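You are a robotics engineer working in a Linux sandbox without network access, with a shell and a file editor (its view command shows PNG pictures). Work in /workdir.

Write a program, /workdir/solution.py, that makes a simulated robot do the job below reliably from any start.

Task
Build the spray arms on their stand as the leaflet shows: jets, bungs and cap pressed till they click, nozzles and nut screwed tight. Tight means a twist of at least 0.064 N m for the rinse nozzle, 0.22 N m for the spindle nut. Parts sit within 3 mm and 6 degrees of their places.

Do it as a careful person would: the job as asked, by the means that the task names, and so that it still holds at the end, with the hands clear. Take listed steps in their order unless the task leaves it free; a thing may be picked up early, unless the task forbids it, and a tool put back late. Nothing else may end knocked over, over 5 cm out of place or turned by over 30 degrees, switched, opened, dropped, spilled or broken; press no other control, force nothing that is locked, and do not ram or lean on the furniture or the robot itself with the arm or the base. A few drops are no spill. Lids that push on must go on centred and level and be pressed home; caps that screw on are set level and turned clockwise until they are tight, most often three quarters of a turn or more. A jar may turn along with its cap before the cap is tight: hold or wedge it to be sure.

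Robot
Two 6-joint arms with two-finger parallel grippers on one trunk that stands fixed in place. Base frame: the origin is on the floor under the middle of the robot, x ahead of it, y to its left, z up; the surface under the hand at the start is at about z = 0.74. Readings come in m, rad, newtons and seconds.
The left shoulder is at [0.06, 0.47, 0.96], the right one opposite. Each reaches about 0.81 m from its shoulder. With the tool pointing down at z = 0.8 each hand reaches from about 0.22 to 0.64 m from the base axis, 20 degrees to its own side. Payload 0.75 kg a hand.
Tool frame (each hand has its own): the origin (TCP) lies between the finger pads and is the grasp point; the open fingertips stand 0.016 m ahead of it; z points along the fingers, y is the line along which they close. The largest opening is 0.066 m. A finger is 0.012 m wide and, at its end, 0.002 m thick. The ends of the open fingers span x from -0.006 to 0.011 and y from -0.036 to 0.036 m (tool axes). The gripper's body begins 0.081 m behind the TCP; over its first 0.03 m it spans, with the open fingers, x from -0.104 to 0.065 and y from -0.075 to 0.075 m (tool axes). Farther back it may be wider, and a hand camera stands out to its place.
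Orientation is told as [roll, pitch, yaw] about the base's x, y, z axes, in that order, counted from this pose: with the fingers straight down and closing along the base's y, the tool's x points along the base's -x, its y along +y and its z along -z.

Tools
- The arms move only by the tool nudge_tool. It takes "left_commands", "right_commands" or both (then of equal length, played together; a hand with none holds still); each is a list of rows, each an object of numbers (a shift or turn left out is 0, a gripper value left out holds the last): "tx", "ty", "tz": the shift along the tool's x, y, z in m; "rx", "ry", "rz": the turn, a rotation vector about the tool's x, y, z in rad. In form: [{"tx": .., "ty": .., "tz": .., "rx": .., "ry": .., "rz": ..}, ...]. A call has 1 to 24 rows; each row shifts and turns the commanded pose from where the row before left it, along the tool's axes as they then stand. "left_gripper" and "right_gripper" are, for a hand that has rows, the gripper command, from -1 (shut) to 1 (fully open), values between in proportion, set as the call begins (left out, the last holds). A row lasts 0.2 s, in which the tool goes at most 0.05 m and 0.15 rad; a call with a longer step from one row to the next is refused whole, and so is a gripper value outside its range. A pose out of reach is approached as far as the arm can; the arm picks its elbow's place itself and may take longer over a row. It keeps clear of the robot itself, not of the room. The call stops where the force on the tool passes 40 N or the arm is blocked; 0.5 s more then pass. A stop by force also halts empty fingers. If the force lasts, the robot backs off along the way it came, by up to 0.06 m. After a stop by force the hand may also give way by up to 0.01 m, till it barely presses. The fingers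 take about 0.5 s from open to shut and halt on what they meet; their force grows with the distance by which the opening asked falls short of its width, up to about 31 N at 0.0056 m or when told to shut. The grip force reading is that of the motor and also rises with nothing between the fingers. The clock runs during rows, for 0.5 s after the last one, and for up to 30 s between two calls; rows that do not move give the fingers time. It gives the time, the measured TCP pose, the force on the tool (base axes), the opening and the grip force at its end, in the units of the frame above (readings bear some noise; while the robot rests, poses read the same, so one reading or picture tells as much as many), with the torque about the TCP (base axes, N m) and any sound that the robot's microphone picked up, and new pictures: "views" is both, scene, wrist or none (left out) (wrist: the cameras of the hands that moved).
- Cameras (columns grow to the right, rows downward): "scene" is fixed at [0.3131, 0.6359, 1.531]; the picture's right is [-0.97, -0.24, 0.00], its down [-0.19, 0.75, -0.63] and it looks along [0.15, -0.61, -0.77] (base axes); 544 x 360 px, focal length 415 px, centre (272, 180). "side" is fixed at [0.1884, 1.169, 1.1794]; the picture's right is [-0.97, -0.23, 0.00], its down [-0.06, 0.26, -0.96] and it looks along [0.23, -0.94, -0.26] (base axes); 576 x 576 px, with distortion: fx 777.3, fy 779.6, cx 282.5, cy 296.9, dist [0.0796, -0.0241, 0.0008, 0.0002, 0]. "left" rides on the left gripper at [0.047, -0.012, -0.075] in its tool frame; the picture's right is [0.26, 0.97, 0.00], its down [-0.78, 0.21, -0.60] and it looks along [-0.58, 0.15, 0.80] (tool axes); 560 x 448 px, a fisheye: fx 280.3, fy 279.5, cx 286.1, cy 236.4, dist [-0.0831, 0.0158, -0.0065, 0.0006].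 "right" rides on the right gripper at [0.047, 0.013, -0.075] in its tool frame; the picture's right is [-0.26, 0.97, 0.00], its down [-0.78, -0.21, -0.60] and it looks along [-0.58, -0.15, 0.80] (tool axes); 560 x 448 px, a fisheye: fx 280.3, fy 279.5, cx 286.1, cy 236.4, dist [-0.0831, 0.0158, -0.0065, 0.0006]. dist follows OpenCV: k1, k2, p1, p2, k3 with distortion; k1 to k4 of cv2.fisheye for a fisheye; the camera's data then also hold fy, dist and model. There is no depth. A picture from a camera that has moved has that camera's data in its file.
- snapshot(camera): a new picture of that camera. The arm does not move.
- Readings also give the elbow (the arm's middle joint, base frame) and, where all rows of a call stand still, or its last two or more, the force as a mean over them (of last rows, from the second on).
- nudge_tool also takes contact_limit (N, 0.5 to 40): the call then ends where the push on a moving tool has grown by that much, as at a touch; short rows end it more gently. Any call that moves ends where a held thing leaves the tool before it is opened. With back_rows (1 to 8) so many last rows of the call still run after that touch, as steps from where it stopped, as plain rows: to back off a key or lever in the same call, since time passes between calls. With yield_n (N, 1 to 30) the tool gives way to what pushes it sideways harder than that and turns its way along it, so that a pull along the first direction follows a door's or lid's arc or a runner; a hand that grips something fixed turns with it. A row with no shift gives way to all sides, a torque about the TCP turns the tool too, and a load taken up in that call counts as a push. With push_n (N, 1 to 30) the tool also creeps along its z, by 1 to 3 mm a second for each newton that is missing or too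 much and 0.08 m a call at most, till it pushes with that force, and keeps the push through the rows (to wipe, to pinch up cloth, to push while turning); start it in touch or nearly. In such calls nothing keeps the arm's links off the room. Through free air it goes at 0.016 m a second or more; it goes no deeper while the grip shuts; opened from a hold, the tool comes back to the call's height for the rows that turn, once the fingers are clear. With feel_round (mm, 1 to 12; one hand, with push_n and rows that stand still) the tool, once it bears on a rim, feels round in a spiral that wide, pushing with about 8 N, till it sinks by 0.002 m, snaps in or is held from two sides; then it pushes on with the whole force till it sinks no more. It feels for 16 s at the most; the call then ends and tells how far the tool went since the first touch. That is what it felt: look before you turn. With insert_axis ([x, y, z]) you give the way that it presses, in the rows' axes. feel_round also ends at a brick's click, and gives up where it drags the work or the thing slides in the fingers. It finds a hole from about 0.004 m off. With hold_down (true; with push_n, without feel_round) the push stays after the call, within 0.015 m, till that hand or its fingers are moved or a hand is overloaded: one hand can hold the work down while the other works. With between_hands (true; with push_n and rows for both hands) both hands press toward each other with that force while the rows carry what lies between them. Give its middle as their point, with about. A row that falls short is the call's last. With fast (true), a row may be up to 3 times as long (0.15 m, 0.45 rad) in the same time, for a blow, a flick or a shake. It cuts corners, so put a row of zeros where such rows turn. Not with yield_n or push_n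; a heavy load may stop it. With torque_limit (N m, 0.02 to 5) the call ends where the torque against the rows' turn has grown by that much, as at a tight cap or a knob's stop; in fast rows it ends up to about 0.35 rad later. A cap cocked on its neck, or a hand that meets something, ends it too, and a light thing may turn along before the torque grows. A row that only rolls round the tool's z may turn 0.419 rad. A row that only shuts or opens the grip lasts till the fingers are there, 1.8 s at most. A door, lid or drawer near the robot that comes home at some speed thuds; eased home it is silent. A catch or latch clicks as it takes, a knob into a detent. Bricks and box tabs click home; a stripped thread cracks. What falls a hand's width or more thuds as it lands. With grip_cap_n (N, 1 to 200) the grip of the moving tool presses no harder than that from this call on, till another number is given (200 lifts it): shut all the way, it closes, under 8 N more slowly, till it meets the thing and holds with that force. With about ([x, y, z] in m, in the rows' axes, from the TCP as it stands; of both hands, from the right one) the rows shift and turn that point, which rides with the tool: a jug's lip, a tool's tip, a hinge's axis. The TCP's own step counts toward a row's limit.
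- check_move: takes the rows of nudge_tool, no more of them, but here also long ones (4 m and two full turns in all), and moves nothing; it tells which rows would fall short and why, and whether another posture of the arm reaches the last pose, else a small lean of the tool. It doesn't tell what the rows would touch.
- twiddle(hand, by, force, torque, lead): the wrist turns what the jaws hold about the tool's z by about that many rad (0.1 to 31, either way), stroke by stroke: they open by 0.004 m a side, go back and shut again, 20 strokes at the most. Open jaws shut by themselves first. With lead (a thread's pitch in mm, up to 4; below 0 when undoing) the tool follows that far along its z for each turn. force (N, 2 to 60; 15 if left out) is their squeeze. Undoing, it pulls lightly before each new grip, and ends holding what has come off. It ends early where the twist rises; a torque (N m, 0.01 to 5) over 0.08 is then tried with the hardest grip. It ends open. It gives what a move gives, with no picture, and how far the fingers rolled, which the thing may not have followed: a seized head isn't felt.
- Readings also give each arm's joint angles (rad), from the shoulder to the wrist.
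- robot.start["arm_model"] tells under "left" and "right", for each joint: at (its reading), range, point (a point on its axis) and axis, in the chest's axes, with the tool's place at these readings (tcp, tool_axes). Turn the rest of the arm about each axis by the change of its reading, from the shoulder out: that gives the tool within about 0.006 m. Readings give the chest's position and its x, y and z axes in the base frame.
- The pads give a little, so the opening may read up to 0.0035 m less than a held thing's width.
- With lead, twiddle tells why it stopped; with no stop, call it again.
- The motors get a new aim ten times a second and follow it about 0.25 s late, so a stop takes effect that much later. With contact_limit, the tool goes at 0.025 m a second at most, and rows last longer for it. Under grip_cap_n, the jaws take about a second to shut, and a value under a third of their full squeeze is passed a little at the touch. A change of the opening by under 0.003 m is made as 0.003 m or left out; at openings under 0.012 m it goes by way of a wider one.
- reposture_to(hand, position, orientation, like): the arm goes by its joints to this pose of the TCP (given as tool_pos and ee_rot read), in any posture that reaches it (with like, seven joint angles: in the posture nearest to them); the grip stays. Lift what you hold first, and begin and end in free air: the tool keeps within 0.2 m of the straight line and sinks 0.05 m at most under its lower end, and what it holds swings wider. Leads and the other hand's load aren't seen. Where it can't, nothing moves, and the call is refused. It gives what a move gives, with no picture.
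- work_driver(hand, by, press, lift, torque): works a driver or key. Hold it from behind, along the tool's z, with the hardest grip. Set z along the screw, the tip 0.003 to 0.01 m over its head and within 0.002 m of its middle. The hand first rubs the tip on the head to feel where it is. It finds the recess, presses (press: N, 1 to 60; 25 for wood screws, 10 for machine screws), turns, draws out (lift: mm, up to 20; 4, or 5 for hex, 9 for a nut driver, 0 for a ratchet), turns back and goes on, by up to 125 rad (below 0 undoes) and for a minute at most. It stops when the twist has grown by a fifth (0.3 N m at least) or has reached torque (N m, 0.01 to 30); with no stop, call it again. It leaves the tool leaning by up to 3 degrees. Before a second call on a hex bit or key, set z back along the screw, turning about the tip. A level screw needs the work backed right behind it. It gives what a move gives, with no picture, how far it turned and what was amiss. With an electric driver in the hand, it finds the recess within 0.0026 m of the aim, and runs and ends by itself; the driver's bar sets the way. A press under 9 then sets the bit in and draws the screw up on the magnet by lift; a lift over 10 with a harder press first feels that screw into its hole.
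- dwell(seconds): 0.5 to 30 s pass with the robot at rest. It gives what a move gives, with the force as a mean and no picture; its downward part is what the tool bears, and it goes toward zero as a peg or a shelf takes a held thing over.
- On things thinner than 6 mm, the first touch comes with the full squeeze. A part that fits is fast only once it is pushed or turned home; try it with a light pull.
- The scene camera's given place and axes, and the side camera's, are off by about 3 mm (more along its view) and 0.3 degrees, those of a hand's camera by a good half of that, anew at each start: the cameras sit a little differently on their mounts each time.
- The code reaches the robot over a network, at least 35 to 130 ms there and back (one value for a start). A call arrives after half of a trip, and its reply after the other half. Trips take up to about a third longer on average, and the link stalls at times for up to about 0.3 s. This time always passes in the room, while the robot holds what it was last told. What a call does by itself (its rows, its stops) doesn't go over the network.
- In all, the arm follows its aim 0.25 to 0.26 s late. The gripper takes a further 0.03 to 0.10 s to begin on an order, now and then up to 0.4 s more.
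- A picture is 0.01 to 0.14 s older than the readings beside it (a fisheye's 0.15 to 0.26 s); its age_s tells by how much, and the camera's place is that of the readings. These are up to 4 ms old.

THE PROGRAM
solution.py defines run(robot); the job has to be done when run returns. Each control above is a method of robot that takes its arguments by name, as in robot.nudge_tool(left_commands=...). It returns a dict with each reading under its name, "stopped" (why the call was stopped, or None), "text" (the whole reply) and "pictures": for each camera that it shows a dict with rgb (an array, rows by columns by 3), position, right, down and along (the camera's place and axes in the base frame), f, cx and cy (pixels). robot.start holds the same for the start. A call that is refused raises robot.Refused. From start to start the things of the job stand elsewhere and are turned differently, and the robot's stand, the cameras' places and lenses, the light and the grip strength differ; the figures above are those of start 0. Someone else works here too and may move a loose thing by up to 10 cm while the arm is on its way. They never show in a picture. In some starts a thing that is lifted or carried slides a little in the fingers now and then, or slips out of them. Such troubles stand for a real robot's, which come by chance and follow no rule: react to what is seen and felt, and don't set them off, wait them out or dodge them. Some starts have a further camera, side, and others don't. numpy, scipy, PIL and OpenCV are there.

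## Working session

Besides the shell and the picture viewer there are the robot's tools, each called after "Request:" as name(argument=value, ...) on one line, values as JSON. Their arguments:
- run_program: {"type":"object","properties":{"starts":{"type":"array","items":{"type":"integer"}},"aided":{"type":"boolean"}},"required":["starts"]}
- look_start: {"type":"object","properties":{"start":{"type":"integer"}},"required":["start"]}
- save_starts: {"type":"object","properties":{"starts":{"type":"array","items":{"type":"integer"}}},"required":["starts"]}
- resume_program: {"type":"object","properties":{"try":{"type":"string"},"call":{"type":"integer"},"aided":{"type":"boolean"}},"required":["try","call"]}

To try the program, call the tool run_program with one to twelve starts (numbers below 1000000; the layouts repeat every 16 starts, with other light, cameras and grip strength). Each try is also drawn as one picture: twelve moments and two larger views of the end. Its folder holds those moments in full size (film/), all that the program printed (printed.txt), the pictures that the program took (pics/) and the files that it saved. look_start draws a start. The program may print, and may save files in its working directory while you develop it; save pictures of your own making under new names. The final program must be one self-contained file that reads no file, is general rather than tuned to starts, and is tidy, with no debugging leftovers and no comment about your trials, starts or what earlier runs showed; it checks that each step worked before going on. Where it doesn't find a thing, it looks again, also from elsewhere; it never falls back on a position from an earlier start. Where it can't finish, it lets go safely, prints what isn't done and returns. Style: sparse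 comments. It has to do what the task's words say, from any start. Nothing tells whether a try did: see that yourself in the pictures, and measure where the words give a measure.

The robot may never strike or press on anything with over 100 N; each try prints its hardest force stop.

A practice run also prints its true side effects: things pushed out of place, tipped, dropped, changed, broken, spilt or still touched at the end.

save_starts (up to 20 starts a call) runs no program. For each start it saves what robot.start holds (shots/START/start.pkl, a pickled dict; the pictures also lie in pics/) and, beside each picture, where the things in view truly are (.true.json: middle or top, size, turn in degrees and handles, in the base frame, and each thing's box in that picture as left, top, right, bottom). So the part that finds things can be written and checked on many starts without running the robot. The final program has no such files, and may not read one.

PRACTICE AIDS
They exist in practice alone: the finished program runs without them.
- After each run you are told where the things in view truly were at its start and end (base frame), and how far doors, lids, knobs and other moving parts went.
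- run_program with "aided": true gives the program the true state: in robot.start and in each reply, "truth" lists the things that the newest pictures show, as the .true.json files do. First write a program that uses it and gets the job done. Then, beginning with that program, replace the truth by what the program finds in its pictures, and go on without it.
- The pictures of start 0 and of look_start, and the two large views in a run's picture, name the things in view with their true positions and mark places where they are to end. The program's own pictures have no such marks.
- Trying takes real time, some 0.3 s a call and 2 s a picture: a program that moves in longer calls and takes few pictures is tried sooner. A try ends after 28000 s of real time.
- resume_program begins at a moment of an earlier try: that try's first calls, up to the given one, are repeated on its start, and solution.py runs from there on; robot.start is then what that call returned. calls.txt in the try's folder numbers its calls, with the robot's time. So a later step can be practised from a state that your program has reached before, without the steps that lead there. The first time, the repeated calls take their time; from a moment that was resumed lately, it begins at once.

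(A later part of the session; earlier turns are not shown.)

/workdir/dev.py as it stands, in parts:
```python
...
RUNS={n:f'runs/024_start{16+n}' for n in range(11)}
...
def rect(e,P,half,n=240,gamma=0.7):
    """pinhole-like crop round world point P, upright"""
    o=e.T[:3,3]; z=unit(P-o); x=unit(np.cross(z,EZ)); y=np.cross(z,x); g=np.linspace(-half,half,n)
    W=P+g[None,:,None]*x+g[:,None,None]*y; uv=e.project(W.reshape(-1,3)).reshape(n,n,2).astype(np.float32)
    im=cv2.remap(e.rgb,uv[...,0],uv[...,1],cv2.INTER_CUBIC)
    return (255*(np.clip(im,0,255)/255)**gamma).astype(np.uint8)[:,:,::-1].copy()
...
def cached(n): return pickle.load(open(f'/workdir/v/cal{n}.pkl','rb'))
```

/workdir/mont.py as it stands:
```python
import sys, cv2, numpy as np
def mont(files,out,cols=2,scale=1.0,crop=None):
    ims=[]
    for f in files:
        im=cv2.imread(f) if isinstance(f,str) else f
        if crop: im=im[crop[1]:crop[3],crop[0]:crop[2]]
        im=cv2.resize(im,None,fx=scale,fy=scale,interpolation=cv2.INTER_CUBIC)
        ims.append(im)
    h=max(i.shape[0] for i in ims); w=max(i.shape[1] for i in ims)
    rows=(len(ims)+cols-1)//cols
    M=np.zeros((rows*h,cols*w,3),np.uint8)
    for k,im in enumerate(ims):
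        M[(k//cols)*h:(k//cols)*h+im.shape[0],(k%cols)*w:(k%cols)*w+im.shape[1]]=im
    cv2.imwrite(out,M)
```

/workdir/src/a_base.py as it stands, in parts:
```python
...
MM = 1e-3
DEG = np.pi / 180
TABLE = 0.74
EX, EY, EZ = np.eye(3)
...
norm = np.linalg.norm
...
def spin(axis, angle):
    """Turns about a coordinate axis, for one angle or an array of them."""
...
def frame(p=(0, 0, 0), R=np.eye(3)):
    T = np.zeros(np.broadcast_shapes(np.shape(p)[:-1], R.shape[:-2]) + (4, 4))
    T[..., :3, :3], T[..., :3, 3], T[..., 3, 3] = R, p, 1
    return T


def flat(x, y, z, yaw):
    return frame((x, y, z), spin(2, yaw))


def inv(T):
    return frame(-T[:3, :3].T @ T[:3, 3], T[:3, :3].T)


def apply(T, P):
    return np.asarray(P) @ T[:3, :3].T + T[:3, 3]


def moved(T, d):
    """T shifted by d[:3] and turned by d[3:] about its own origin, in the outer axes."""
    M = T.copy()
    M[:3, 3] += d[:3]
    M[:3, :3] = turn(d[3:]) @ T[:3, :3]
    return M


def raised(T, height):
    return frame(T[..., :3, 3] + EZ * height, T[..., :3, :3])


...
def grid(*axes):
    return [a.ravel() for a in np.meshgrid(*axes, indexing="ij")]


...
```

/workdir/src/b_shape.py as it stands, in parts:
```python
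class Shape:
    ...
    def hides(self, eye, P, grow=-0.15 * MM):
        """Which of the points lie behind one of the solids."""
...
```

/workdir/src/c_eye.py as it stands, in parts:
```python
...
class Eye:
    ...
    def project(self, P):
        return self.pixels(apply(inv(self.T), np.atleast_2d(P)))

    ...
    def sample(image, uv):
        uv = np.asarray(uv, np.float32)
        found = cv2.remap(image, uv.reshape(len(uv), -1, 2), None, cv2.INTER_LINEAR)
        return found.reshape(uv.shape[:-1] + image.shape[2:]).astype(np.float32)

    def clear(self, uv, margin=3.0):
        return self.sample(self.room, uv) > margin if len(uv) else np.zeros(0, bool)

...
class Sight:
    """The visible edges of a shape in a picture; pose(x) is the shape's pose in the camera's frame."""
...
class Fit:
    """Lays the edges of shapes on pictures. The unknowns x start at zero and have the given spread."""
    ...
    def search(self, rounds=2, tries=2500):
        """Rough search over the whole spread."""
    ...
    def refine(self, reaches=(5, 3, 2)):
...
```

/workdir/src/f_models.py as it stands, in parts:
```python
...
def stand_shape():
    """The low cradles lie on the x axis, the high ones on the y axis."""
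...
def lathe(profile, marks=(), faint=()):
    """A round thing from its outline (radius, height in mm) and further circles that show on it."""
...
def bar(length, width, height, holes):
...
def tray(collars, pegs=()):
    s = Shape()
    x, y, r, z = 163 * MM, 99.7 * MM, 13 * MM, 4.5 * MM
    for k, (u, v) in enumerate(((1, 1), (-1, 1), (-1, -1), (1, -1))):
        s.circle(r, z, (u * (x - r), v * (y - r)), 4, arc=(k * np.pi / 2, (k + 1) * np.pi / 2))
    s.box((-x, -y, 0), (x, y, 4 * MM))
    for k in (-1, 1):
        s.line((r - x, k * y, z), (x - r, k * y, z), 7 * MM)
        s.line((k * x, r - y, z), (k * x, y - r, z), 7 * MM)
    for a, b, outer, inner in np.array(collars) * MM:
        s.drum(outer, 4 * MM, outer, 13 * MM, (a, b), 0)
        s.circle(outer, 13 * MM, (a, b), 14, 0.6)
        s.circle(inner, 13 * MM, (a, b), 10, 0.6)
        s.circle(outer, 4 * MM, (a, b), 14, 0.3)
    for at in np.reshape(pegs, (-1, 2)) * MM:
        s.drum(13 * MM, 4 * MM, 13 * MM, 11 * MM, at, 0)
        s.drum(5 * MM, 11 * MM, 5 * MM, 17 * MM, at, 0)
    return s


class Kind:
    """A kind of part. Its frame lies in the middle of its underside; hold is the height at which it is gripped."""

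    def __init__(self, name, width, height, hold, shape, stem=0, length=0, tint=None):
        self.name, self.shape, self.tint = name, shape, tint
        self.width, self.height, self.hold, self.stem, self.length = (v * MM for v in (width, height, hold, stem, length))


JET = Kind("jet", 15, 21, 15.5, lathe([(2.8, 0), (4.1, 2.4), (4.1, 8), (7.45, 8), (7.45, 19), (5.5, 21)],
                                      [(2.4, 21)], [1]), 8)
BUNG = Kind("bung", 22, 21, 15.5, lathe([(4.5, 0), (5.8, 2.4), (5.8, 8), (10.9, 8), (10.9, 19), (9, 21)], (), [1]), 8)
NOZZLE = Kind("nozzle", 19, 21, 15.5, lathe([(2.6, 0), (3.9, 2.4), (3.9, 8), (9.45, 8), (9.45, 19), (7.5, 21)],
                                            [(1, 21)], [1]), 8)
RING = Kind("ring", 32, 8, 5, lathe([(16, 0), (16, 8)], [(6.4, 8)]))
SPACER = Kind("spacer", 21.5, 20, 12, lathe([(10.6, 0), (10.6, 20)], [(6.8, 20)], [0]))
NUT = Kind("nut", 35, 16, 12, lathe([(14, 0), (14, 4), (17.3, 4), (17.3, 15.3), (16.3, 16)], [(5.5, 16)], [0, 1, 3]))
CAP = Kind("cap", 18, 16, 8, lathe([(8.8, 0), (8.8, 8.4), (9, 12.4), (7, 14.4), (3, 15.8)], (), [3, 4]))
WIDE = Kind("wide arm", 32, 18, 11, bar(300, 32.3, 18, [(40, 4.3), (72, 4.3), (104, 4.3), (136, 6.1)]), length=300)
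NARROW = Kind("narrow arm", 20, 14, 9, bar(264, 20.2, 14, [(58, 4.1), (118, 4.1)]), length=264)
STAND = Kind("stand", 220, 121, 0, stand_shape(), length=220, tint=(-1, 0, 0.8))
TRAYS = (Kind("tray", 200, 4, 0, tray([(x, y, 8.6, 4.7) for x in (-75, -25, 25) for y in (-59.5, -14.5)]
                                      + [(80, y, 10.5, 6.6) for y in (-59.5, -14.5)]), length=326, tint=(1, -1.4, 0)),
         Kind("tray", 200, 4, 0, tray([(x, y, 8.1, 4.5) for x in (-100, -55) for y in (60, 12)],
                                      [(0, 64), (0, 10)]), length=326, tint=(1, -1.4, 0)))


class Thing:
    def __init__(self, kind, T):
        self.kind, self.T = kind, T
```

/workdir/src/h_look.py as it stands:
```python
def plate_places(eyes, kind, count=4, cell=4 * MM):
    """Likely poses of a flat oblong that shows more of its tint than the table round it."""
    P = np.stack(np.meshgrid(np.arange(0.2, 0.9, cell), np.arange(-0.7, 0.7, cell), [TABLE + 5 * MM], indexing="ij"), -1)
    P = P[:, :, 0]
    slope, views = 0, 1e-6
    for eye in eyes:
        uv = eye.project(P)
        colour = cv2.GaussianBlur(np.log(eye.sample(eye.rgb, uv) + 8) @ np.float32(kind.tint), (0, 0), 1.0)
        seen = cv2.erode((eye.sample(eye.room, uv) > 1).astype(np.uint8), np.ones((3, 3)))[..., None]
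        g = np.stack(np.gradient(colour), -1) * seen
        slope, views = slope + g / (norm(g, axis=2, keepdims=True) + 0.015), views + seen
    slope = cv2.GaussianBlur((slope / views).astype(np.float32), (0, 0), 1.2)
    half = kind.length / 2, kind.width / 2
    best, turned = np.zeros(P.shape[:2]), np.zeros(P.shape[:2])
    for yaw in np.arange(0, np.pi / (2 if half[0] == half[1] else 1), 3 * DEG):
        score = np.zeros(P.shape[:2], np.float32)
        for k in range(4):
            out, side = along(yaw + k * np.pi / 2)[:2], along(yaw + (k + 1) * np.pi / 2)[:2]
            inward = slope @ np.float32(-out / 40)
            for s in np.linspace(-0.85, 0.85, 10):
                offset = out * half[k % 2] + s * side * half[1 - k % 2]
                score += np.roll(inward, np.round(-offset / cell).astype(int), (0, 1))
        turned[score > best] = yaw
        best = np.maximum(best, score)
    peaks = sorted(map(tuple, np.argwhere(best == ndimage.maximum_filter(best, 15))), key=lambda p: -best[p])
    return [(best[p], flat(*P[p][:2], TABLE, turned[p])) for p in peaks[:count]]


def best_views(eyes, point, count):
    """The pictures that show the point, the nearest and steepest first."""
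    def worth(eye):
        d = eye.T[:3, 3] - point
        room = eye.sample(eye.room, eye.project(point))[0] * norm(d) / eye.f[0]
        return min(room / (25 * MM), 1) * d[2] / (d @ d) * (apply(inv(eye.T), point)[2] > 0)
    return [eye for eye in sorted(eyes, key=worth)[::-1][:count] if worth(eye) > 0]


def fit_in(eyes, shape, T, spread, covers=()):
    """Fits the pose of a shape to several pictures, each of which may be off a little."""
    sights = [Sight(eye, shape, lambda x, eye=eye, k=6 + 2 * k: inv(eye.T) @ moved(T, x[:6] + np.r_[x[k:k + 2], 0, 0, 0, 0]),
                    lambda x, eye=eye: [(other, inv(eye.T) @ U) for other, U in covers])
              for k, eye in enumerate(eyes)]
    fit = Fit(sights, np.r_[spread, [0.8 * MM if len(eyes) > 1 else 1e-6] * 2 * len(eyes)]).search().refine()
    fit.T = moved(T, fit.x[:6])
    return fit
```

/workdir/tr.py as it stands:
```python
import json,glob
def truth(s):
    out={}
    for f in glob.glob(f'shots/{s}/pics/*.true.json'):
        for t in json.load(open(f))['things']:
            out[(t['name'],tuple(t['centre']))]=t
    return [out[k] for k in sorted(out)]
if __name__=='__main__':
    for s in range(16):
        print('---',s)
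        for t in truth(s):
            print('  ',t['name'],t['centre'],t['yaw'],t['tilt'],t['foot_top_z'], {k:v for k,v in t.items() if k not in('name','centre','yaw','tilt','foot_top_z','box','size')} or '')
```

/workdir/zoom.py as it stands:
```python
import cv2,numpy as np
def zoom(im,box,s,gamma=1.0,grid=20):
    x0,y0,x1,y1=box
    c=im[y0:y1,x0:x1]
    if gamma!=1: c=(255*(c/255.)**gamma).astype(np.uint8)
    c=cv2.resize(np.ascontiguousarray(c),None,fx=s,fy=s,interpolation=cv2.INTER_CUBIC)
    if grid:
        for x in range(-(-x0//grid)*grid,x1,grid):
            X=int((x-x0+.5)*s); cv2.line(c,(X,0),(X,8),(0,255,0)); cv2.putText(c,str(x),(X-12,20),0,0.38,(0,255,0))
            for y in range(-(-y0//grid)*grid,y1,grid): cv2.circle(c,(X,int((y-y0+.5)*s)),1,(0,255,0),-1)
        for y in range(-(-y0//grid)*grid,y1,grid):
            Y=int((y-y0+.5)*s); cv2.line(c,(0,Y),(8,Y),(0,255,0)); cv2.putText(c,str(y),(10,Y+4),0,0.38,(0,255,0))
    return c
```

View /workdir/v/a.png

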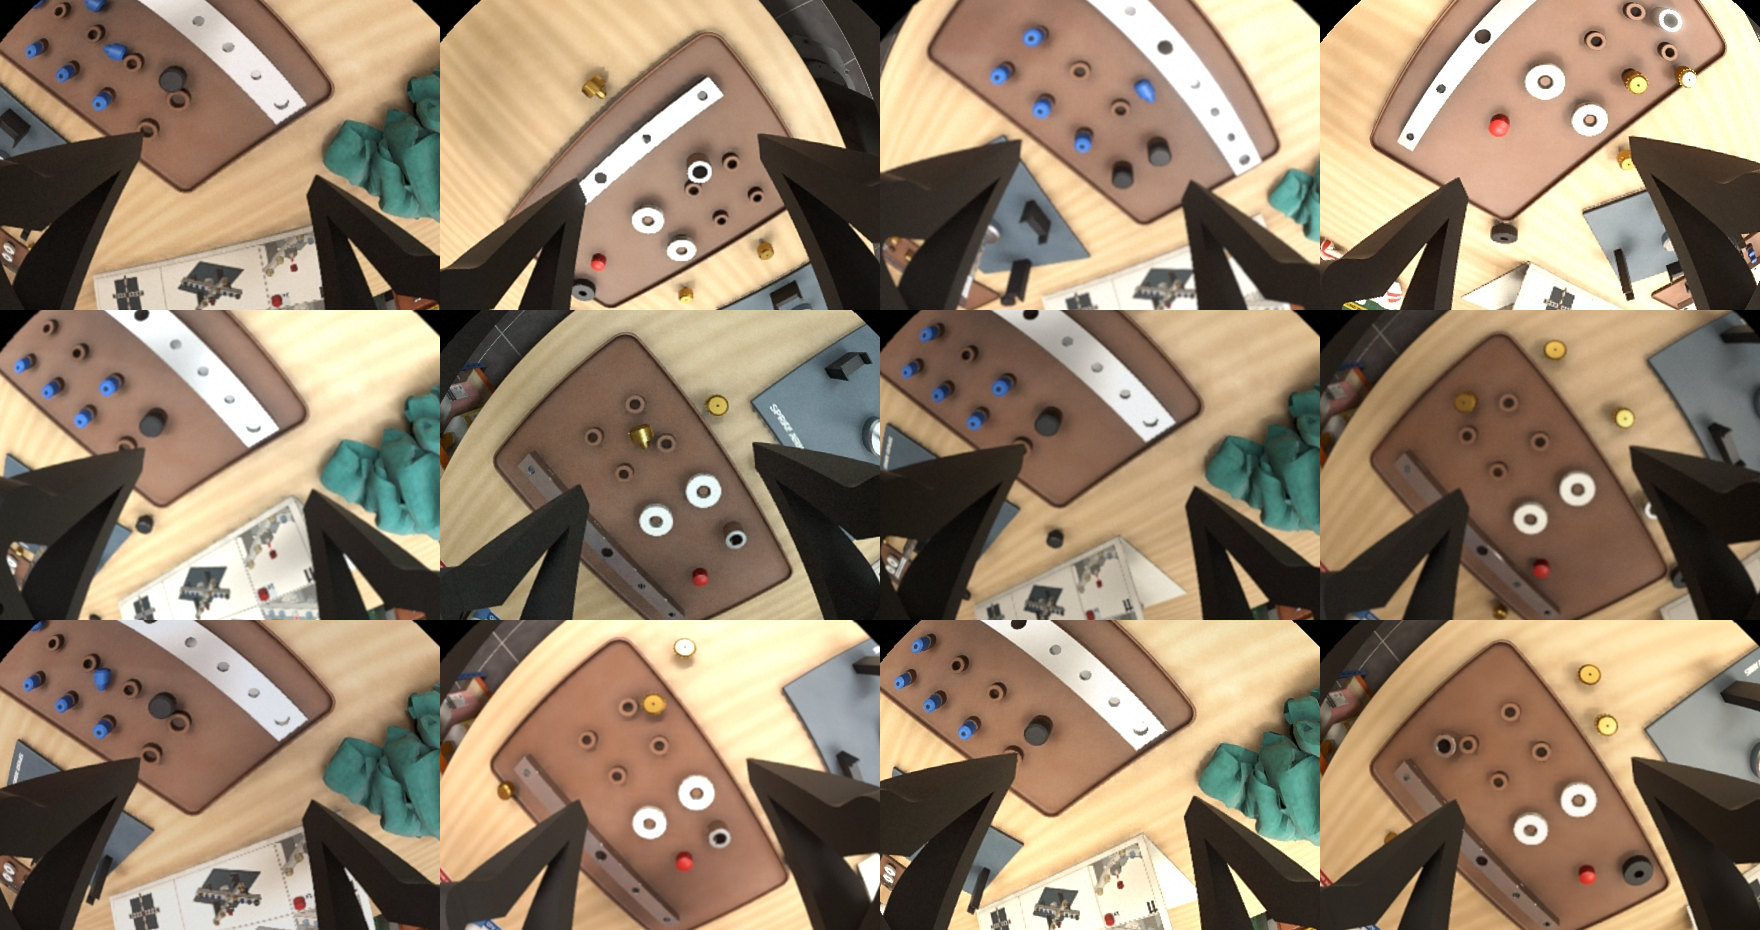

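```bash
cd /workdir && cat > c3.py <<'E'
from dev import *
from tr import truth
import collections
c=collections.defaultdict(list)
for s in range(16):
    for t in truth(s): c[t['name']].append(round(t['tilt']))
for k,v in c.items(): print(k,sorted(collections.Counter(v).items()))
rng=np.random.default_rng(0); R=[]
for n in RUNS:
    arms,eyes,scene,stand,trays,last,tr=cached(n)
    for a in arms:
        out=[]
        for things,half,z in(([stand],(.1,.1),.006),(trays,(.15,.09),.004),([Thing(0,trays[0].T@frame((0,s*.14,0))) for s in(1,-1)]+[Thing(0,trays[1].T@frame((0,s*.14,0))) for s in(1,-1)],(.15,.02),0)):
            v=[]
            for e in eyes:
                if e.arm is not a: continue
                P=np.vstack([apply(t.T,np.c_[rng.uniform(-1,1,(300,2))*half,np.full(300,z)]) for t in things]); uv=e.project(P); k=e.clear(uv)
                if k.sum()>80: L=np.log(e.sample(e.rgb,uv[k])+8); v.append(np.median(np.c_[L[:,0]-L[:,1],L[:,1]-L[:,2],e.sample(e.rgb,uv[k])[:,1]/100],0))
            out.append(np.r_[np.median(v,0),np.std(v,0)])
        R.append(np.array(out))
R=np.array(R); np.set_printoptions(precision=2)
for k,name in enumerate(('plate','tray','table')): print(name,'mean',R[:,k,:3].mean(0),'min',R[:,k,:3].min(0),'max',R[:,k,:3].max(0),'within sd',R[:,k,3:].mean(0))
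print('tray-plate',(R[:,1]-R[:,0])[:,:2].std(0))
E
python3 c3.py
```

```text
bearing ring [(0, 32)]
end bung [(0, 27), (10, 1), (90, 4)]
narrow rinse arm [(0, 16)]
rinse nozzle [(0, 22), (90, 6), (180, 4)]
spacer sleeve [(0, 16)]
spindle stand [(0, 16)]
wash jet [(0, 57), (90, 36), (102, 1), (180, 2)]
wide wash arm [(0, 16)]
plate mean [-0.07 -0.04  1.32] min [-0.15 -0.1   0.94] max [0.01 0.04 2.07] within sd [0.01 0.01 0.09]
tray mean [0.27 0.19 1.15] min [0.21 0.11 0.83] max [0.33 0.28 1.65] within sd [0.04 0.03 0.15]
table mean [0.11 0.22 2.06] min [0.   0.08 1.59] max [0.17 0.29 2.54] within sd [0.03 0.02 0.14]
tray-plate [0.02 0.01]
```

```bash
cd /workdir && cat >> src/h_look.py <<'E'


def ramp(v, low, high):
    return np.clip((v - low) / (high - low), 0, 1)


def colour_gain(eyes, stand):
    """The gain for each colour that gives the stand's plate its usual look."""
    P = apply(stand.T, np.stack(grid(*[np.linspace(-0.1, 0.1, 15)] * 2, [6 * MM]), 1))
    found = np.vstack([eye.sample(eye.rgb, eye.project(P))[eye.clear(eye.project(P))] for eye in eyes])
    return (np.array([130, 140, 146]) / (np.median(found, 0) + 8)).astype(np.float32)


def likeness(colour, rgb, gain):
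    """How much each pixel looks like the named colour, from 0 to 1."""
    r, g, b = np.moveaxis(np.log((rgb + 8) * gain), -1, 0)
    grey = ramp(np.abs(r - b), 0.3, 0.15) * ramp(np.abs(r - g), 0.2, 0.1)
    return {"blue": lambda: ramp(b - r, 0.25, 0.6) * ramp(b - g, 0.1, 0.25),
            "red": lambda: ramp(r - g, 0.45, 0.8),
            "brass": lambda: ramp(g - b, 0.3, 0.55) * ramp(r - g, -0.15, -0.05) * ramp(r - g, 0.6, 0.45),
            "black": lambda: grey * ramp(g, np.log(125), np.log(95)),
            "grey": lambda: grey,
            "white": lambda: grey * ramp(g, np.log(130), np.log(170)),
            "wood": lambda: ramp(r - b, 0.1, 0.2) * ramp(g, np.log(60), np.log(80))}[colour]()


def chart(eyes, P, colour):
    """The mean likeness to the colour, over the pictures, of a sheet of points; and how well these are seen."""
    total, weight = 0, 1e-6
    for eye in eyes:
        uv, d = eye.project(P), eye.T[:3, 3] - P
        w = (eye.sample(eye.room, uv) > 2) * (d[..., 2] / (d * d).sum(-1) * 0.2) ** 2
        total, weight = total + w * likeness(colour, eye.sample(eye.rgb, uv), eye.gain), weight + w
    return total / weight, weight
E
cat > c3.py <<'E'
from dev import *
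ims=[]
for n in (0,1,7,8,15,17):
    arms,eyes,scene,stand,trays,last,tr=cached(n)
    for a in arms:
        E=[e for e in eyes if e.arm is a]; g=colour_gain(E[1:],stand)
        for e in E: e.gain=g
    sheet=lambda z:np.stack(np.meshgrid(np.arange(.85,.2,-.002),np.arange(.62,-.62,-.002),[z],indexing='ij'),-1)[:,:,0]
    w,wt=chart(eyes,sheet(TABLE),'wood'); P=sheet(TABLE+.014)
    c={k:chart(eyes,P,k)[0] for k in('blue','red','brass','black','white','grey')}
    ims+=[np.uint8(255*np.dstack([w,w,w*(wt>.05)])),np.uint8(255*np.clip(np.dstack([c['blue'],c['brass'],c['red']+c['brass']]),0,1)),np.uint8(255*np.dstack([c['black'],c['white'],c['grey']]))]
mont(ims,'v/a.png',3,1)
E
python3 c3.py
```

```text
(no output)
```

View /workdir/v/a.png

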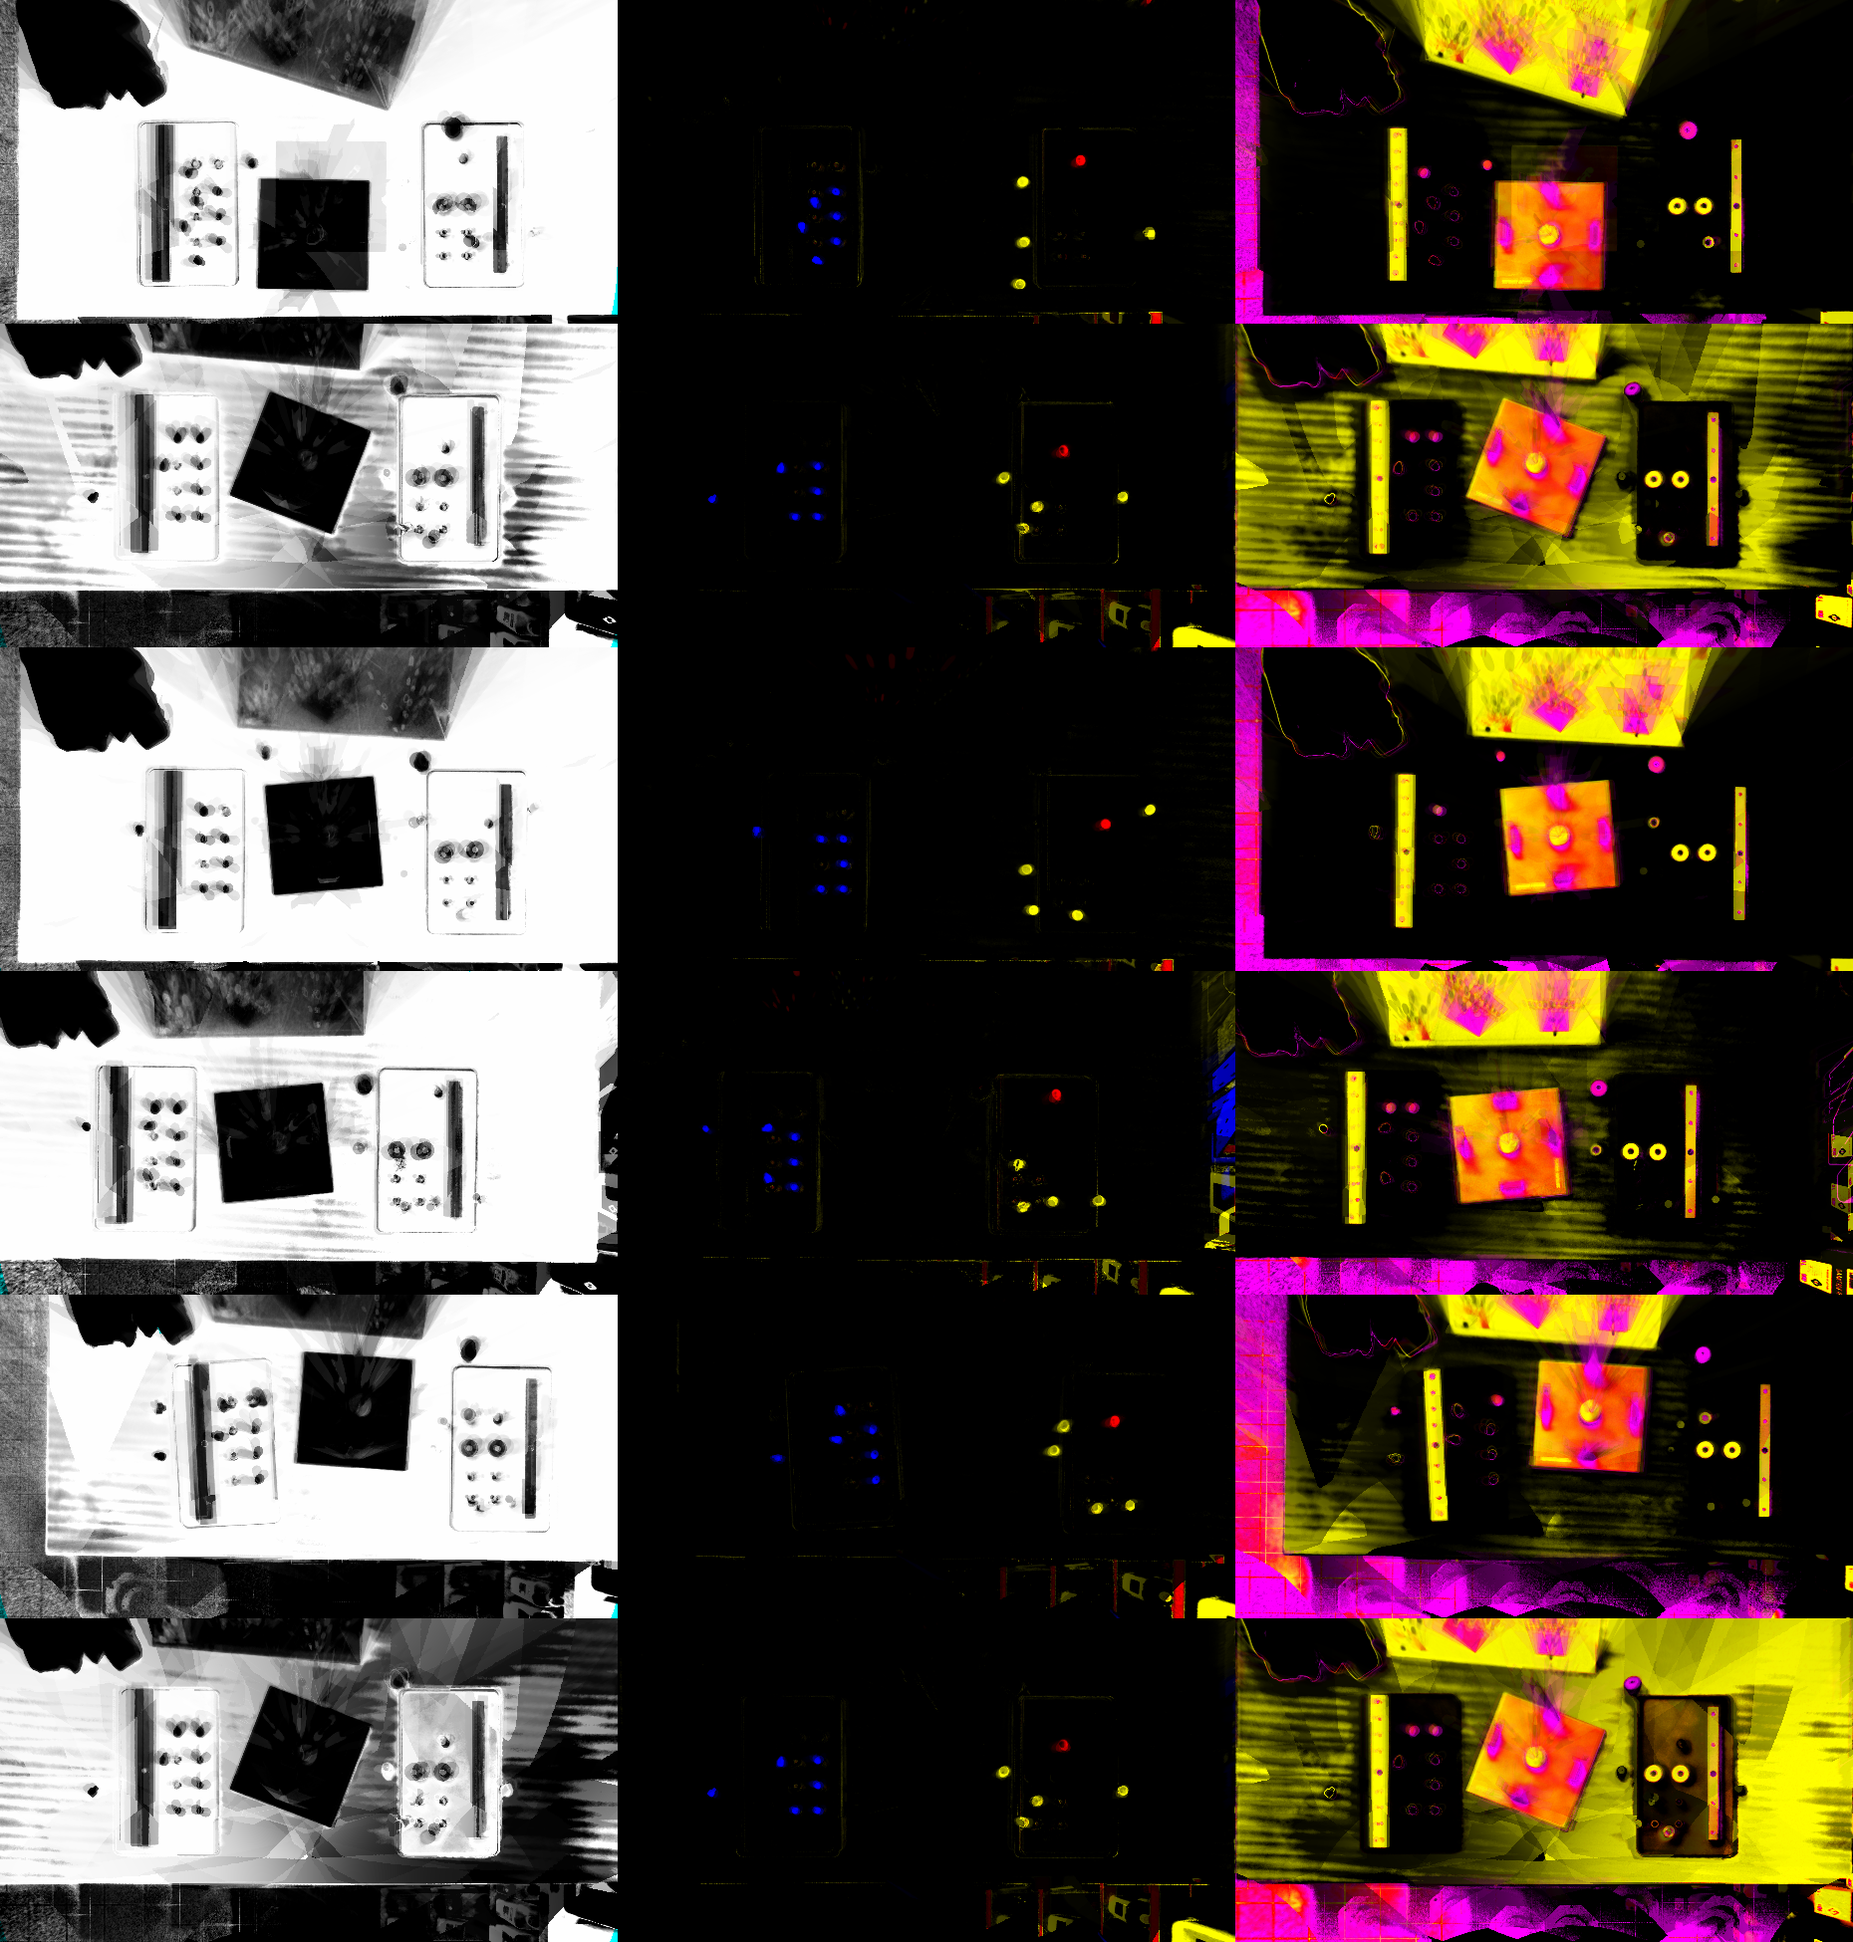

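```bash
cd /workdir && python3 - <<'E'
s=open('src/f_models.py').read()
a=s.index('class Kind'); b=s.index('class Thing')
s=s[:a]+'''class Kind:
    """A kind of thing, with sizes in mm. Its frame lies in the middle of its underside."""

    def __init__(self, name, colour, shape, width, height, length=0, stem=0, bore=0):
        self.name, self.colour, self.shape = name, colour, shape
        self.width, self.height, self.length, self.stem, self.bore = (v * MM for v in (width, height, length, stem, bore))
        self.middle = frame(EZ * self.height / 2)


def plug(tip, stem, head, crown, marks=()):
    return lathe([(tip, 0), (stem, 2.4), (stem, 8), (head, 8), (head, 19), (crown, 21)], marks, [1])


JET = Kind("jet", "blue", plug(2.8, 4.1, 7.45, 5.5, [(2.4, 21)]), 15, 21, stem=8)
BUNG = Kind("bung", "black", plug(4.5, 5.8, 10.9, 9), 22, 21, stem=8)
NOZZLE = Kind("nozzle", "brass", plug(2.6, 3.9, 9.45, 7.5, [(1, 21)]), 19, 21, stem=8)
RING = Kind("ring", "white", lathe([(16, 0), (16, 8)], [(6.4, 8)]), 32, 8, bore=12.8)
SPACER = Kind("spacer", "grey", lathe([(10.6, 0), (10.6, 20)], [(6.8, 20)], [0]), 21.5, 20, bore=13.6)
NUT = Kind("nut", "black", lathe([(14, 0), (14, 4), (17.3, 4), (17.3, 15.3), (16.3, 16)], [(5.5, 16)], [0, 1, 3]), 35, 16)
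CAP = Kind("cap", "red", lathe([(8.8, 0), (8.8, 8.4), (9, 12.4), (7, 14.4), (3, 15.8)], (), [3, 4]), 18, 16)
WIDE = Kind("wide arm", (-1, 0, 1), bar(300, 32.3, 18, [(40, 4.3), (72, 4.3), (104, 4.3), (136, 6.1)]), 32, 18, 300)
NARROW = Kind("narrow arm", (-1, 0, 1), bar(264, 20.2, 14, [(58, 4.1), (118, 4.1)]), 20, 14, 264)
STAND = Kind("stand", (-1, 0, 0.8), stand_shape(), 220, 6, 220)
TRAY = Kind("tray", (1, -1.4, 0), tray([]), 200, 4, 326)
TRAYS = (Kind("tray", None, tray([(x, y, 8.6, 4.7) for x in (-75, -25, 25) for y in (-59.5, -14.5)]
                                 + [(80, y, 10.5, 6.6) for y in (-59.5, -14.5)]), 200, 4, 326),
         Kind("tray", None, tray([(x, y, 8.1, 4.5) for x in (-100, -55) for y in (60, 12)], [(0, 64), (0, 10)]), 200, 4, 326))


'''+s[b:]
s=s.replace("for a, b, outer, inner in np.array(collars) * MM:","for a, b, outer, inner in np.reshape(collars, (-1, 4)) * MM:")
open('src/f_models.py','w').write(s)
s=open('src/h_look.py').read()
a=s.index('def plate_places'); b=s.index('    slope, views = 0')
s='''def sheet(xs, ys, z):
    return np.stack(np.meshgrid(xs, ys, [z], indexing="ij"), -1)[:, :, 0]


def peaks(score, size, count):
    found = np.argwhere(score == ndimage.maximum_filter(score, size))
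    return [tuple(p) for p in found[np.argsort(-score[tuple(found.T)])[:count]]]


def plate_places(eyes, kind, count, cell=4 * MM):
    """Likely poses of a flat oblong that shows more of its tint than what lies round it."""
    P = sheet(np.arange(0.2, 0.9, cell), np.arange(-0.7, 0.7, cell), TABLE + kind.height + 2 * MM)
'''+s[b:]
s=s.replace("kind.tint","kind.colour")
a=s.index('    peaks = sorted(map'); b=s.index('def best_views')
s=s[:a]+'''    return [flat(*P[p][:2], TABLE, turned[p]) for p in peaks(best, 15, count)]


'''+s[b:]
s=s.replace('''def fit_in(eyes, shape, T, spread, covers=()):
    """Fits the pose of a shape to several pictures, each of which may be off a little."""
    sights = [Sight(eye, shape, lambda x, eye=eye, k=6 + 2 * k: inv(eye.T) @ moved(T, x[:6] + np.r_[x[k:k + 2], 0, 0, 0, 0]),
                    lambda x, eye=eye: [(other, inv(eye.T) @ U) for other, U in covers])
              for k, eye in enumerate(eyes)]
    fit = Fit(sights, np.r_[spread, [0.8 * MM if len(eyes) > 1 else 1e-6] * 2 * len(eyes)]).search().refine()
    fit.T = moved(T, fit.x[:6])
    return fit''','''def fit_in(eyes, kind, T, spread, covers=(), tries=2500):
    """Fits a thing's pose to several pictures, each of which may be off a little."""
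    def pose(x):
        return moved(T @ kind.middle, x) @ inv(kind.middle)

    def sight(eye, k):
        camera = inv(eye.T)
        return Sight(eye, kind.shape, lambda x: camera @ pose(x[:6] + np.r_[x[k:k + 2], 0, 0, 0, 0]),
                     lambda x: [(other.kind.shape, camera @ other.T) for other in covers])

    play = [0.7 * MM if len(eyes) > 1 else 1e-6] * 2 * len(eyes)
    fit = Fit([sight(eye, 6 + 2 * k) for k, eye in enumerate(eyes)], np.r_[spread, play]).search(tries=tries).refine()
    fit.T = pose(fit.x[:6])
    return fit''')
s+='''

def disc(radius, size):
    steps = np.arange(-size, size + 1)
    return np.clip(radius + 0.5 - np.hypot(*np.meshgrid(steps, steps)), 0, 1).astype(np.float32)


def blob_scores(eyes, P, kind):
    """How much the sheet looks like a spot of the kind's colour and size."""
    radius = kind.width / 2 / (P[1, 0, 0] - P[0, 0, 0])
    inner, outer = (disc(r, int(radius) + 7) for r in (0.9 * radius, radius + 6))
    outer -= disc(radius + 2, int(radius) + 7)
    return cv2.filter2D(chart(eyes, P, kind.colour)[0], -1, inner / inner.sum() - 0.8 * outer / outer.sum())


def circle_scores(eyes, P, kind):
    """How much the sheet looks like the rim and the bore of the kind's top."""
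    cell, field, weight = P[1, 0, 0] - P[0, 0, 0], 0, 0.05
    for eye in eyes:
        uv, d = eye.project(P), eye.T[:3, 3] - P
        gx, gy = np.gradient(eye.sample(eye.tone, uv).mean(2))
        w = (eye.sample(eye.room, uv) > 4) * (d[..., 2] / (d * d).sum(-1) * 0.2) ** 2
        field, weight = field + w * (gx + 1j * gy) ** 2 / (gx * gx + gy * gy + 60), weight + w
    steps = np.arange(-int(kind.width / cell), int(kind.width / cell) + 1) * cell
    z = steps[:, None] + 1j * steps + 1e-9
    rims = sum(np.exp(-((np.abs(z) - d / 2) / cell) ** 2) / d for d in (kind.width, kind.bore))
    kernel, field = rims / rims.sum() * (z / np.abs(z)) ** 2, field / weight
    return cv2.filter2D(field.real, -1, kernel.real) + cv2.filter2D(field.imag, -1, kernel.imag)


def postures(kind):
    """The ways in which a round part can rest: its attitude and the height of its middle."""
    ways = [(np.eye(3), kind.height / 2)]
    if not kind.bore:
        ways.append((spin(0, np.pi), kind.height / 2))
    if kind.height > 0.7 * kind.width:
        ways += [(spin(2, a) @ spin(1, np.pi / 2), kind.width / 2) for a in np.arange(0, 6.2, np.pi / 6)]
    return ways


def identify(eyes, kind, point, floor, covers=(), reach=9):
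    """The best fit of a loose round part near the point, over all its postures."""
    size = 28
    steps = np.arange(-size - reach, size + reach + 1) * MM
    P = sheet(point[0] + steps, point[1] + steps, floor + 10 * MM)
    core, cues = P[reach:-reach, reach:-reach], []
    for eye in eyes:
        uv = eye.project(P)
        like = likeness(kind.colour, eye.sample(eye.rgb, uv), eye.gain)
        cues.append(np.float32((like - 0.35) * (eye.sample(eye.room, uv) > 1)))
    guesses = []
    for R, height in postures(kind):
        T, score = frame((point[0], point[1], floor + height), R) @ inv(kind.middle), 0
        for eye, cue in zip(eyes, cues):
            origin = apply(inv(T), eye.T[:3, 3])
            behind = origin + 2 * (apply(inv(T), core.reshape(-1, 3)) - origin)
            outline = kind.shape.hides(origin, behind).reshape(core.shape[:2])
            score = score + cv2.matchTemplate(cue, np.float32(outline), cv2.TM_CCORR)
        shift = np.array(np.unravel_index(score.argmax(), score.shape)) - reach
        guesses.append((score.max() / len(eyes) * MM * MM / (0.6 * kind.width * max(kind.width, kind.height)),
                        moved(T, np.r_[shift * MM, 0, 0, 0, 0])))
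    fits = []
    for cover, T in guesses[:2] + sorted(guesses[2:], key=lambda g: -g[0])[:3]:
        lean = (0.1, 0.1, 0.2) if abs(T[2, 2]) < 0.5 else (0.05, 0.05, 0.001)
        fit = fit_in(eyes, kind, T, (2 * MM, 2 * MM, 1.2 * MM) + lean, covers, 600)
        fit.cover, fit.score = cover, fit.share + 0.5 * cover
        fits.append(fit)
    return sorted(fits, key=lambda fit: -fit.score)
'''
open('src/h_look.py','w').write(s)
E
cat > c3.py <<'E'
from dev import *
KIND={'jet':JET,'bung':BUNG,'nozzle':NOZZLE,'ring':RING,'spacer':SPACER}
def prep(n):
    arms,eyes,scene,stand,trays,last,tr=cached(n)
    stand.kind=STAND
    for t in trays: t.kind=TRAYS[int(t.T[1,3]<0)]
    for a in arms:
        E=[e for e in eyes if e.arm is a]; g=colour_gain(E[1:],stand)
        for e in E: e.gain=g
    return arms,eyes,scene,stand,trays,tr
def floor_at(p,things):
    z=TABLE
    for t in things:
        l=apply(inv(t.T),p)
        if abs(l[0])<t.kind.length/2 and abs(l[1])<t.kind.width/2:
            z=max(z,t.T[2,3]+t.kind.height)
            for x,y,r,z0,z1 in t.kind.shape.drums:
                if r==13*MM and np.hypot(l[0]-x,l[1]-y)<.008: z=TABLE+z1
    return z
if __name__=='__main__':
  for n in map(int,sys.argv[1:]):
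    t0=time.time(); arms,eyes,scene,stand,trays,tr=prep(n); ims=[]
    off=stand.T[:3,3]-[t for t in tr if 'stand' in t['name']][0]['centre']; off[2]=0
    bars=[]
    for kind in(WIDE,NARROW):
        r=[fit_in(best_views(eyes,T[:3,3],3),kind,raised(T,floor_at(T[:3,3],trays)-TABLE),[.004,.004,.001,.005,.005,.03]) for T in plate_places(eyes,kind,3)]
        print(n,kind.name,[(round(f.share,2),f.count) for f in r],end=' '); bars.append(Thing(kind,max(r,key=lambda f:f.share*min(f.count,150)).T))
    print('%.1f'%(time.time()-t0))
    for kind,N in((JET,6),(BUNG,2),(NOZZLE,4),(RING,2),(SPACER,1),(NUT,1),(CAP,1)):
        x0=min(t.T[0,3] for t in trays)-.19
        P=sheet(np.arange(x0,.76,.0015),np.arange(-.54,.5,.0015),TABLE+(.021 if kind.bore else .014))
        S=(circle_scores if kind.bore else blob_scores)(eyes,P,kind); out=[]
        for t in [stand]+bars:
            l=np.abs(apply(inv(t.T),P)); S[(l[...,0]<t.kind.length/2)&(l[...,1]<t.kind.width/2)]=0
        for p in peaks(S,9,N+2):
            F=identify(best_views(eyes,P[p],3),kind,P[p],floor_at(P[p],trays),[stand]+bars); f=F[0]; c=apply(f.T,EZ*kind.height/2); tilt=np.arccos(f.T[2,2])/DEG
            m=[t for t in tr if kind.name in t['name'] and norm((c-off-t['centre'])[:2])<.012]
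            alt=[g.score for g in F if g.T[:3,2]@f.T[:3,2]<.7]
            out.append('%.2f s%.2f c%.2f m%.2f t%d'%(S[p],f.share,f.cover,f.score-max(alt+[0]),tilt)+(' [%d z%+.1f]'%(m[0]['tilt'],(c[2]-m[0]['centre'][2])*1e3) if m else ''))
        print('  ',kind.name,' | '.join(out))
    print('%.1f'%(time.time()-t0))
E
python3 c3.py 0 17
```

```text
0 wide arm [(0.99, 755), (0.29, 281), (0.43, 293)] 0 narrow arm [(0.95, 466), (0.44, 246), (0.22, 125)] 5.2
   jet 0.94 s0.92 c0.81 m0.31 t90 [90 z-1.1] | 0.92 s0.85 c0.75 m0.31 t91 [90 z-0.4] | 0.89 s0.83 c0.86 m0.28 t89 [90 z-0.8] | 0.86 s0.93 c0.67 m0.29 t2 [0 z-1.8] | 0.85 s0.87 c0.68 m0.32 t1 [0 z-1.0] | 0.83 s0.93 c0.72 m0.45 t2 [0 z-1.0] | 0.00 s0.32 c-0.78 m-0.07 t90 | 0.00 s0.33 c-0.79 m-0.06 t89
   bung 0.53 s0.38 c1.13 m0.01 t86 | 0.50 s0.51 c1.23 m0.01 t1 | 0.47 s0.86 c-0.03 m0.25 t1 [0 z-0.4] | 0.47 s0.29 c1.26 m0.00 t1
   nozzle 0.91 s0.94 c0.97 m0.29 t0 | 0.86 s0.84 c0.98 m0.28 t91 [90 z-0.3] | 0.80 s0.96 c0.66 m0.22 t0 | 0.74 s0.92 c0.82 m0.24 t1 [0 z-0.5] | 0.07 s0.37 c-0.40 m0.02 t95 | 0.05 s0.30 c-0.49 m0.03 t84
   ring 0.62 s0.94 c0.72 m1.30 t0 [0 z-0.6] | 0.60 s0.96 c0.66 m1.29 t1 [0 z-1.6] | 0.57 s0.61 c-0.38 m0.42 t4 | 0.39 s0.50 c-0.39 m0.30 t0
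   spacer 0.72 s0.90 c0.04 m0.23 t0 [0 z-2.1] | 0.45 s0.51 c-0.45 m0.01 t83 | 0.44 s0.50 c-0.70 m0.05 t94
   nut 0.66 s0.97 c0.27 m0.23 t5 | 0.49 s0.35 c0.71 m0.02 t178 | 0.48 s0.44 c0.57 m0.11 t177
   cap 0.89 s0.89 c1.06 m0.05 t178 | 0.03 s0.57 c-0.62 m0.09 t2 | 0.03 s0.67 c-0.57 m0.22 t3
36.7
17 wide arm [(1.0, 576), (0.69, 467), (0.38, 274)] 17 narrow arm [(0.95, 430), (0.4, 272), (0.46, 220)] 4.2
   jet 0.90 s0.85 c0.74 m0.24 t92 [90 z-1.0] | 0.85 s0.85 c0.69 m0.31 t0 [0 z-1.1] | 0.85 s0.86 c0.58 m0.22 t1 [0 z-1.5] | 0.83 s0.93 c0.63 m0.26 t1 [0 z-1.3] | 0.83 s0.87 c0.66 m0.34 t1 [0 z-1.1] | 0.83 s0.83 c0.34 m0.31 t90 [90 z-1.1] | 0.00 s0.27 c-0.48 m0.02 t91 | 0.00 s0.15 c-0.50 m-0.10 t0
   bung 0.71 s0.59 c0.78 m0.01 t99 | 0.42 s0.87 c-0.14 m0.25 t1 [0 z-1.5] | 0.37 s0.87 c-0.02 m0.20 t0 [0 z-1.9] | 0.15 s0.28 c0.51 m0.17 t93
   nozzle 0.72 s0.89 c0.64 m0.22 t2 [0 z+0.2] | 0.68 s0.92 c0.75 m0.22 t1 | 0.66 s0.82 c0.42 m0.22 t0 | 0.51 s0.83 c0.46 m0.12 t1 [0 z-0.2] | 0.06 s0.36 c-0.46 m0.02 t178 | 0.06 s0.36 c-0.71 m0.00 t85
   ring 0.45 s0.88 c0.55 m1.16 t1 [0 z-1.4] | 0.41 s0.87 c0.59 m1.16 t2 [0 z-0.5] | 0.40 s0.45 c-0.19 m0.35 t0 | 0.28 s0.56 c-0.03 m0.54 t4
   spacer 0.65 s0.82 c0.36 m0.18 t1 [0 z-1.8] | 0.41 s0.60 c0.49 m0.03 t4 | 0.37 s0.58 c-0.17 m0.09 t3
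   nut 0.59 s0.93 c0.15 m0.30 t13 | 0.23 s0.35 c-0.37 m0.01 t1 | 0.20 s0.36 c-0.31 m0.01 t178
   cap 0.48 s0.85 c0.46 m0.07 t0 | 0.05 s0.72 c-0.71 m0.07 t177 | 0.04 s0.73 c-0.60 m0.03 t178
33.5
```

```bash
cd /workdir && cat > c4.py <<'E'
from c3 import *
ims=[]
for n in (0,2,3,5,8,10,12,17):
    arms,eyes,scene,stand,trays,tr=prep(n)
    off=stand.T[:3,3]-[t for t in tr if 'stand' in t['name']][0]['centre']; off[2]=0
    for t in [t for t in tr if 'bung' in t['name']][:2]+[t for t in tr if 'spacer' in t['name']][:1]:
        p=t['centre']+off
        for e in best_views(eyes,p,3):
            ims.append(rect(e,p,.028,120,1))
            if 'bung' in t['name']:
                P=sheet(p[0]+np.arange(-10,11)*MM,p[1]+np.arange(-10,11)*MM,p[2]); c=(e.sample(e.rgb,e.project(P)).reshape(-1,3)+8)*e.gain; L=np.log(c); k=np.argsort(L[:,0]-L[:,2])[:200]
                print(n,'%.2f %.2f %d %d |'%(np.median((L[:,0]-L[:,2])[k]),np.median((L[:,0]-L[:,1])[k]),*np.percentile(c[k,1],[20,80])),end=' ')
    print()
mont(ims,'v/a.png',9,1)
E
python3 c4.py
```

```text
0 0.07 0.04 92 97 | 0 0.06 0.03 122 128 | 0 0.07 0.03 140 146 | 0 0.07 0.04 127 132 | 0 0.07 0.03 162 166 | 0 0.08 0.04 108 135 | 
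2 0.04 0.02 98 104 | 2 0.04 0.03 110 129 | 2 0.05 0.02 104 138 | 2 0.05 0.03 97 121 | 2 0.06 0.04 103 132 | 2 0.08 0.05 76 85 | 
3 0.06 0.03 151 156 | 3 0.07 0.04 104 106 | 3 0.09 0.05 80 110 | 3 0.07 0.04 100 115 | 3 0.07 0.04 131 151 | 3 0.09 0.05 81 130 | 
5 0.06 0.04 95 98 | 5 0.05 0.03 119 124 | 5 0.05 0.03 128 141 | 5 0.05 0.03 144 148 | 5 0.06 0.04 83 85 | 5 0.05 0.03 124 128 | 
8 0.06 0.03 149 158 | 8 0.06 0.04 102 111 | 8 0.07 0.04 81 115 | 8 0.07 0.03 113 122 | 8 0.08 0.04 81 90 | 8 0.07 0.03 104 133 | 
10 0.06 0.04 123 128 | 10 0.11 0.09 81 119 | 10 0.08 0.06 75 123 | 10 0.06 0.04 118 130 | 10 0.07 0.05 118 138 | 10 0.08 0.06 95 121 | 
12 0.06 0.03 80 116 | 12 0.06 0.04 60 108 | 12 0.06 0.03 75 115 | 12 0.05 0.03 115 120 | 12 0.05 0.04 142 145 | 12 0.03 0.01 88 118 | 
17 0.05 0.02 112 119 | 17 0.06 0.04 91 94 | 17 0.05 0.03 109 138 | 17 0.05 0.03 87 95 | 17 0.05 0.03 156 163 | 17 0.04 0.02 119 145 | 
```

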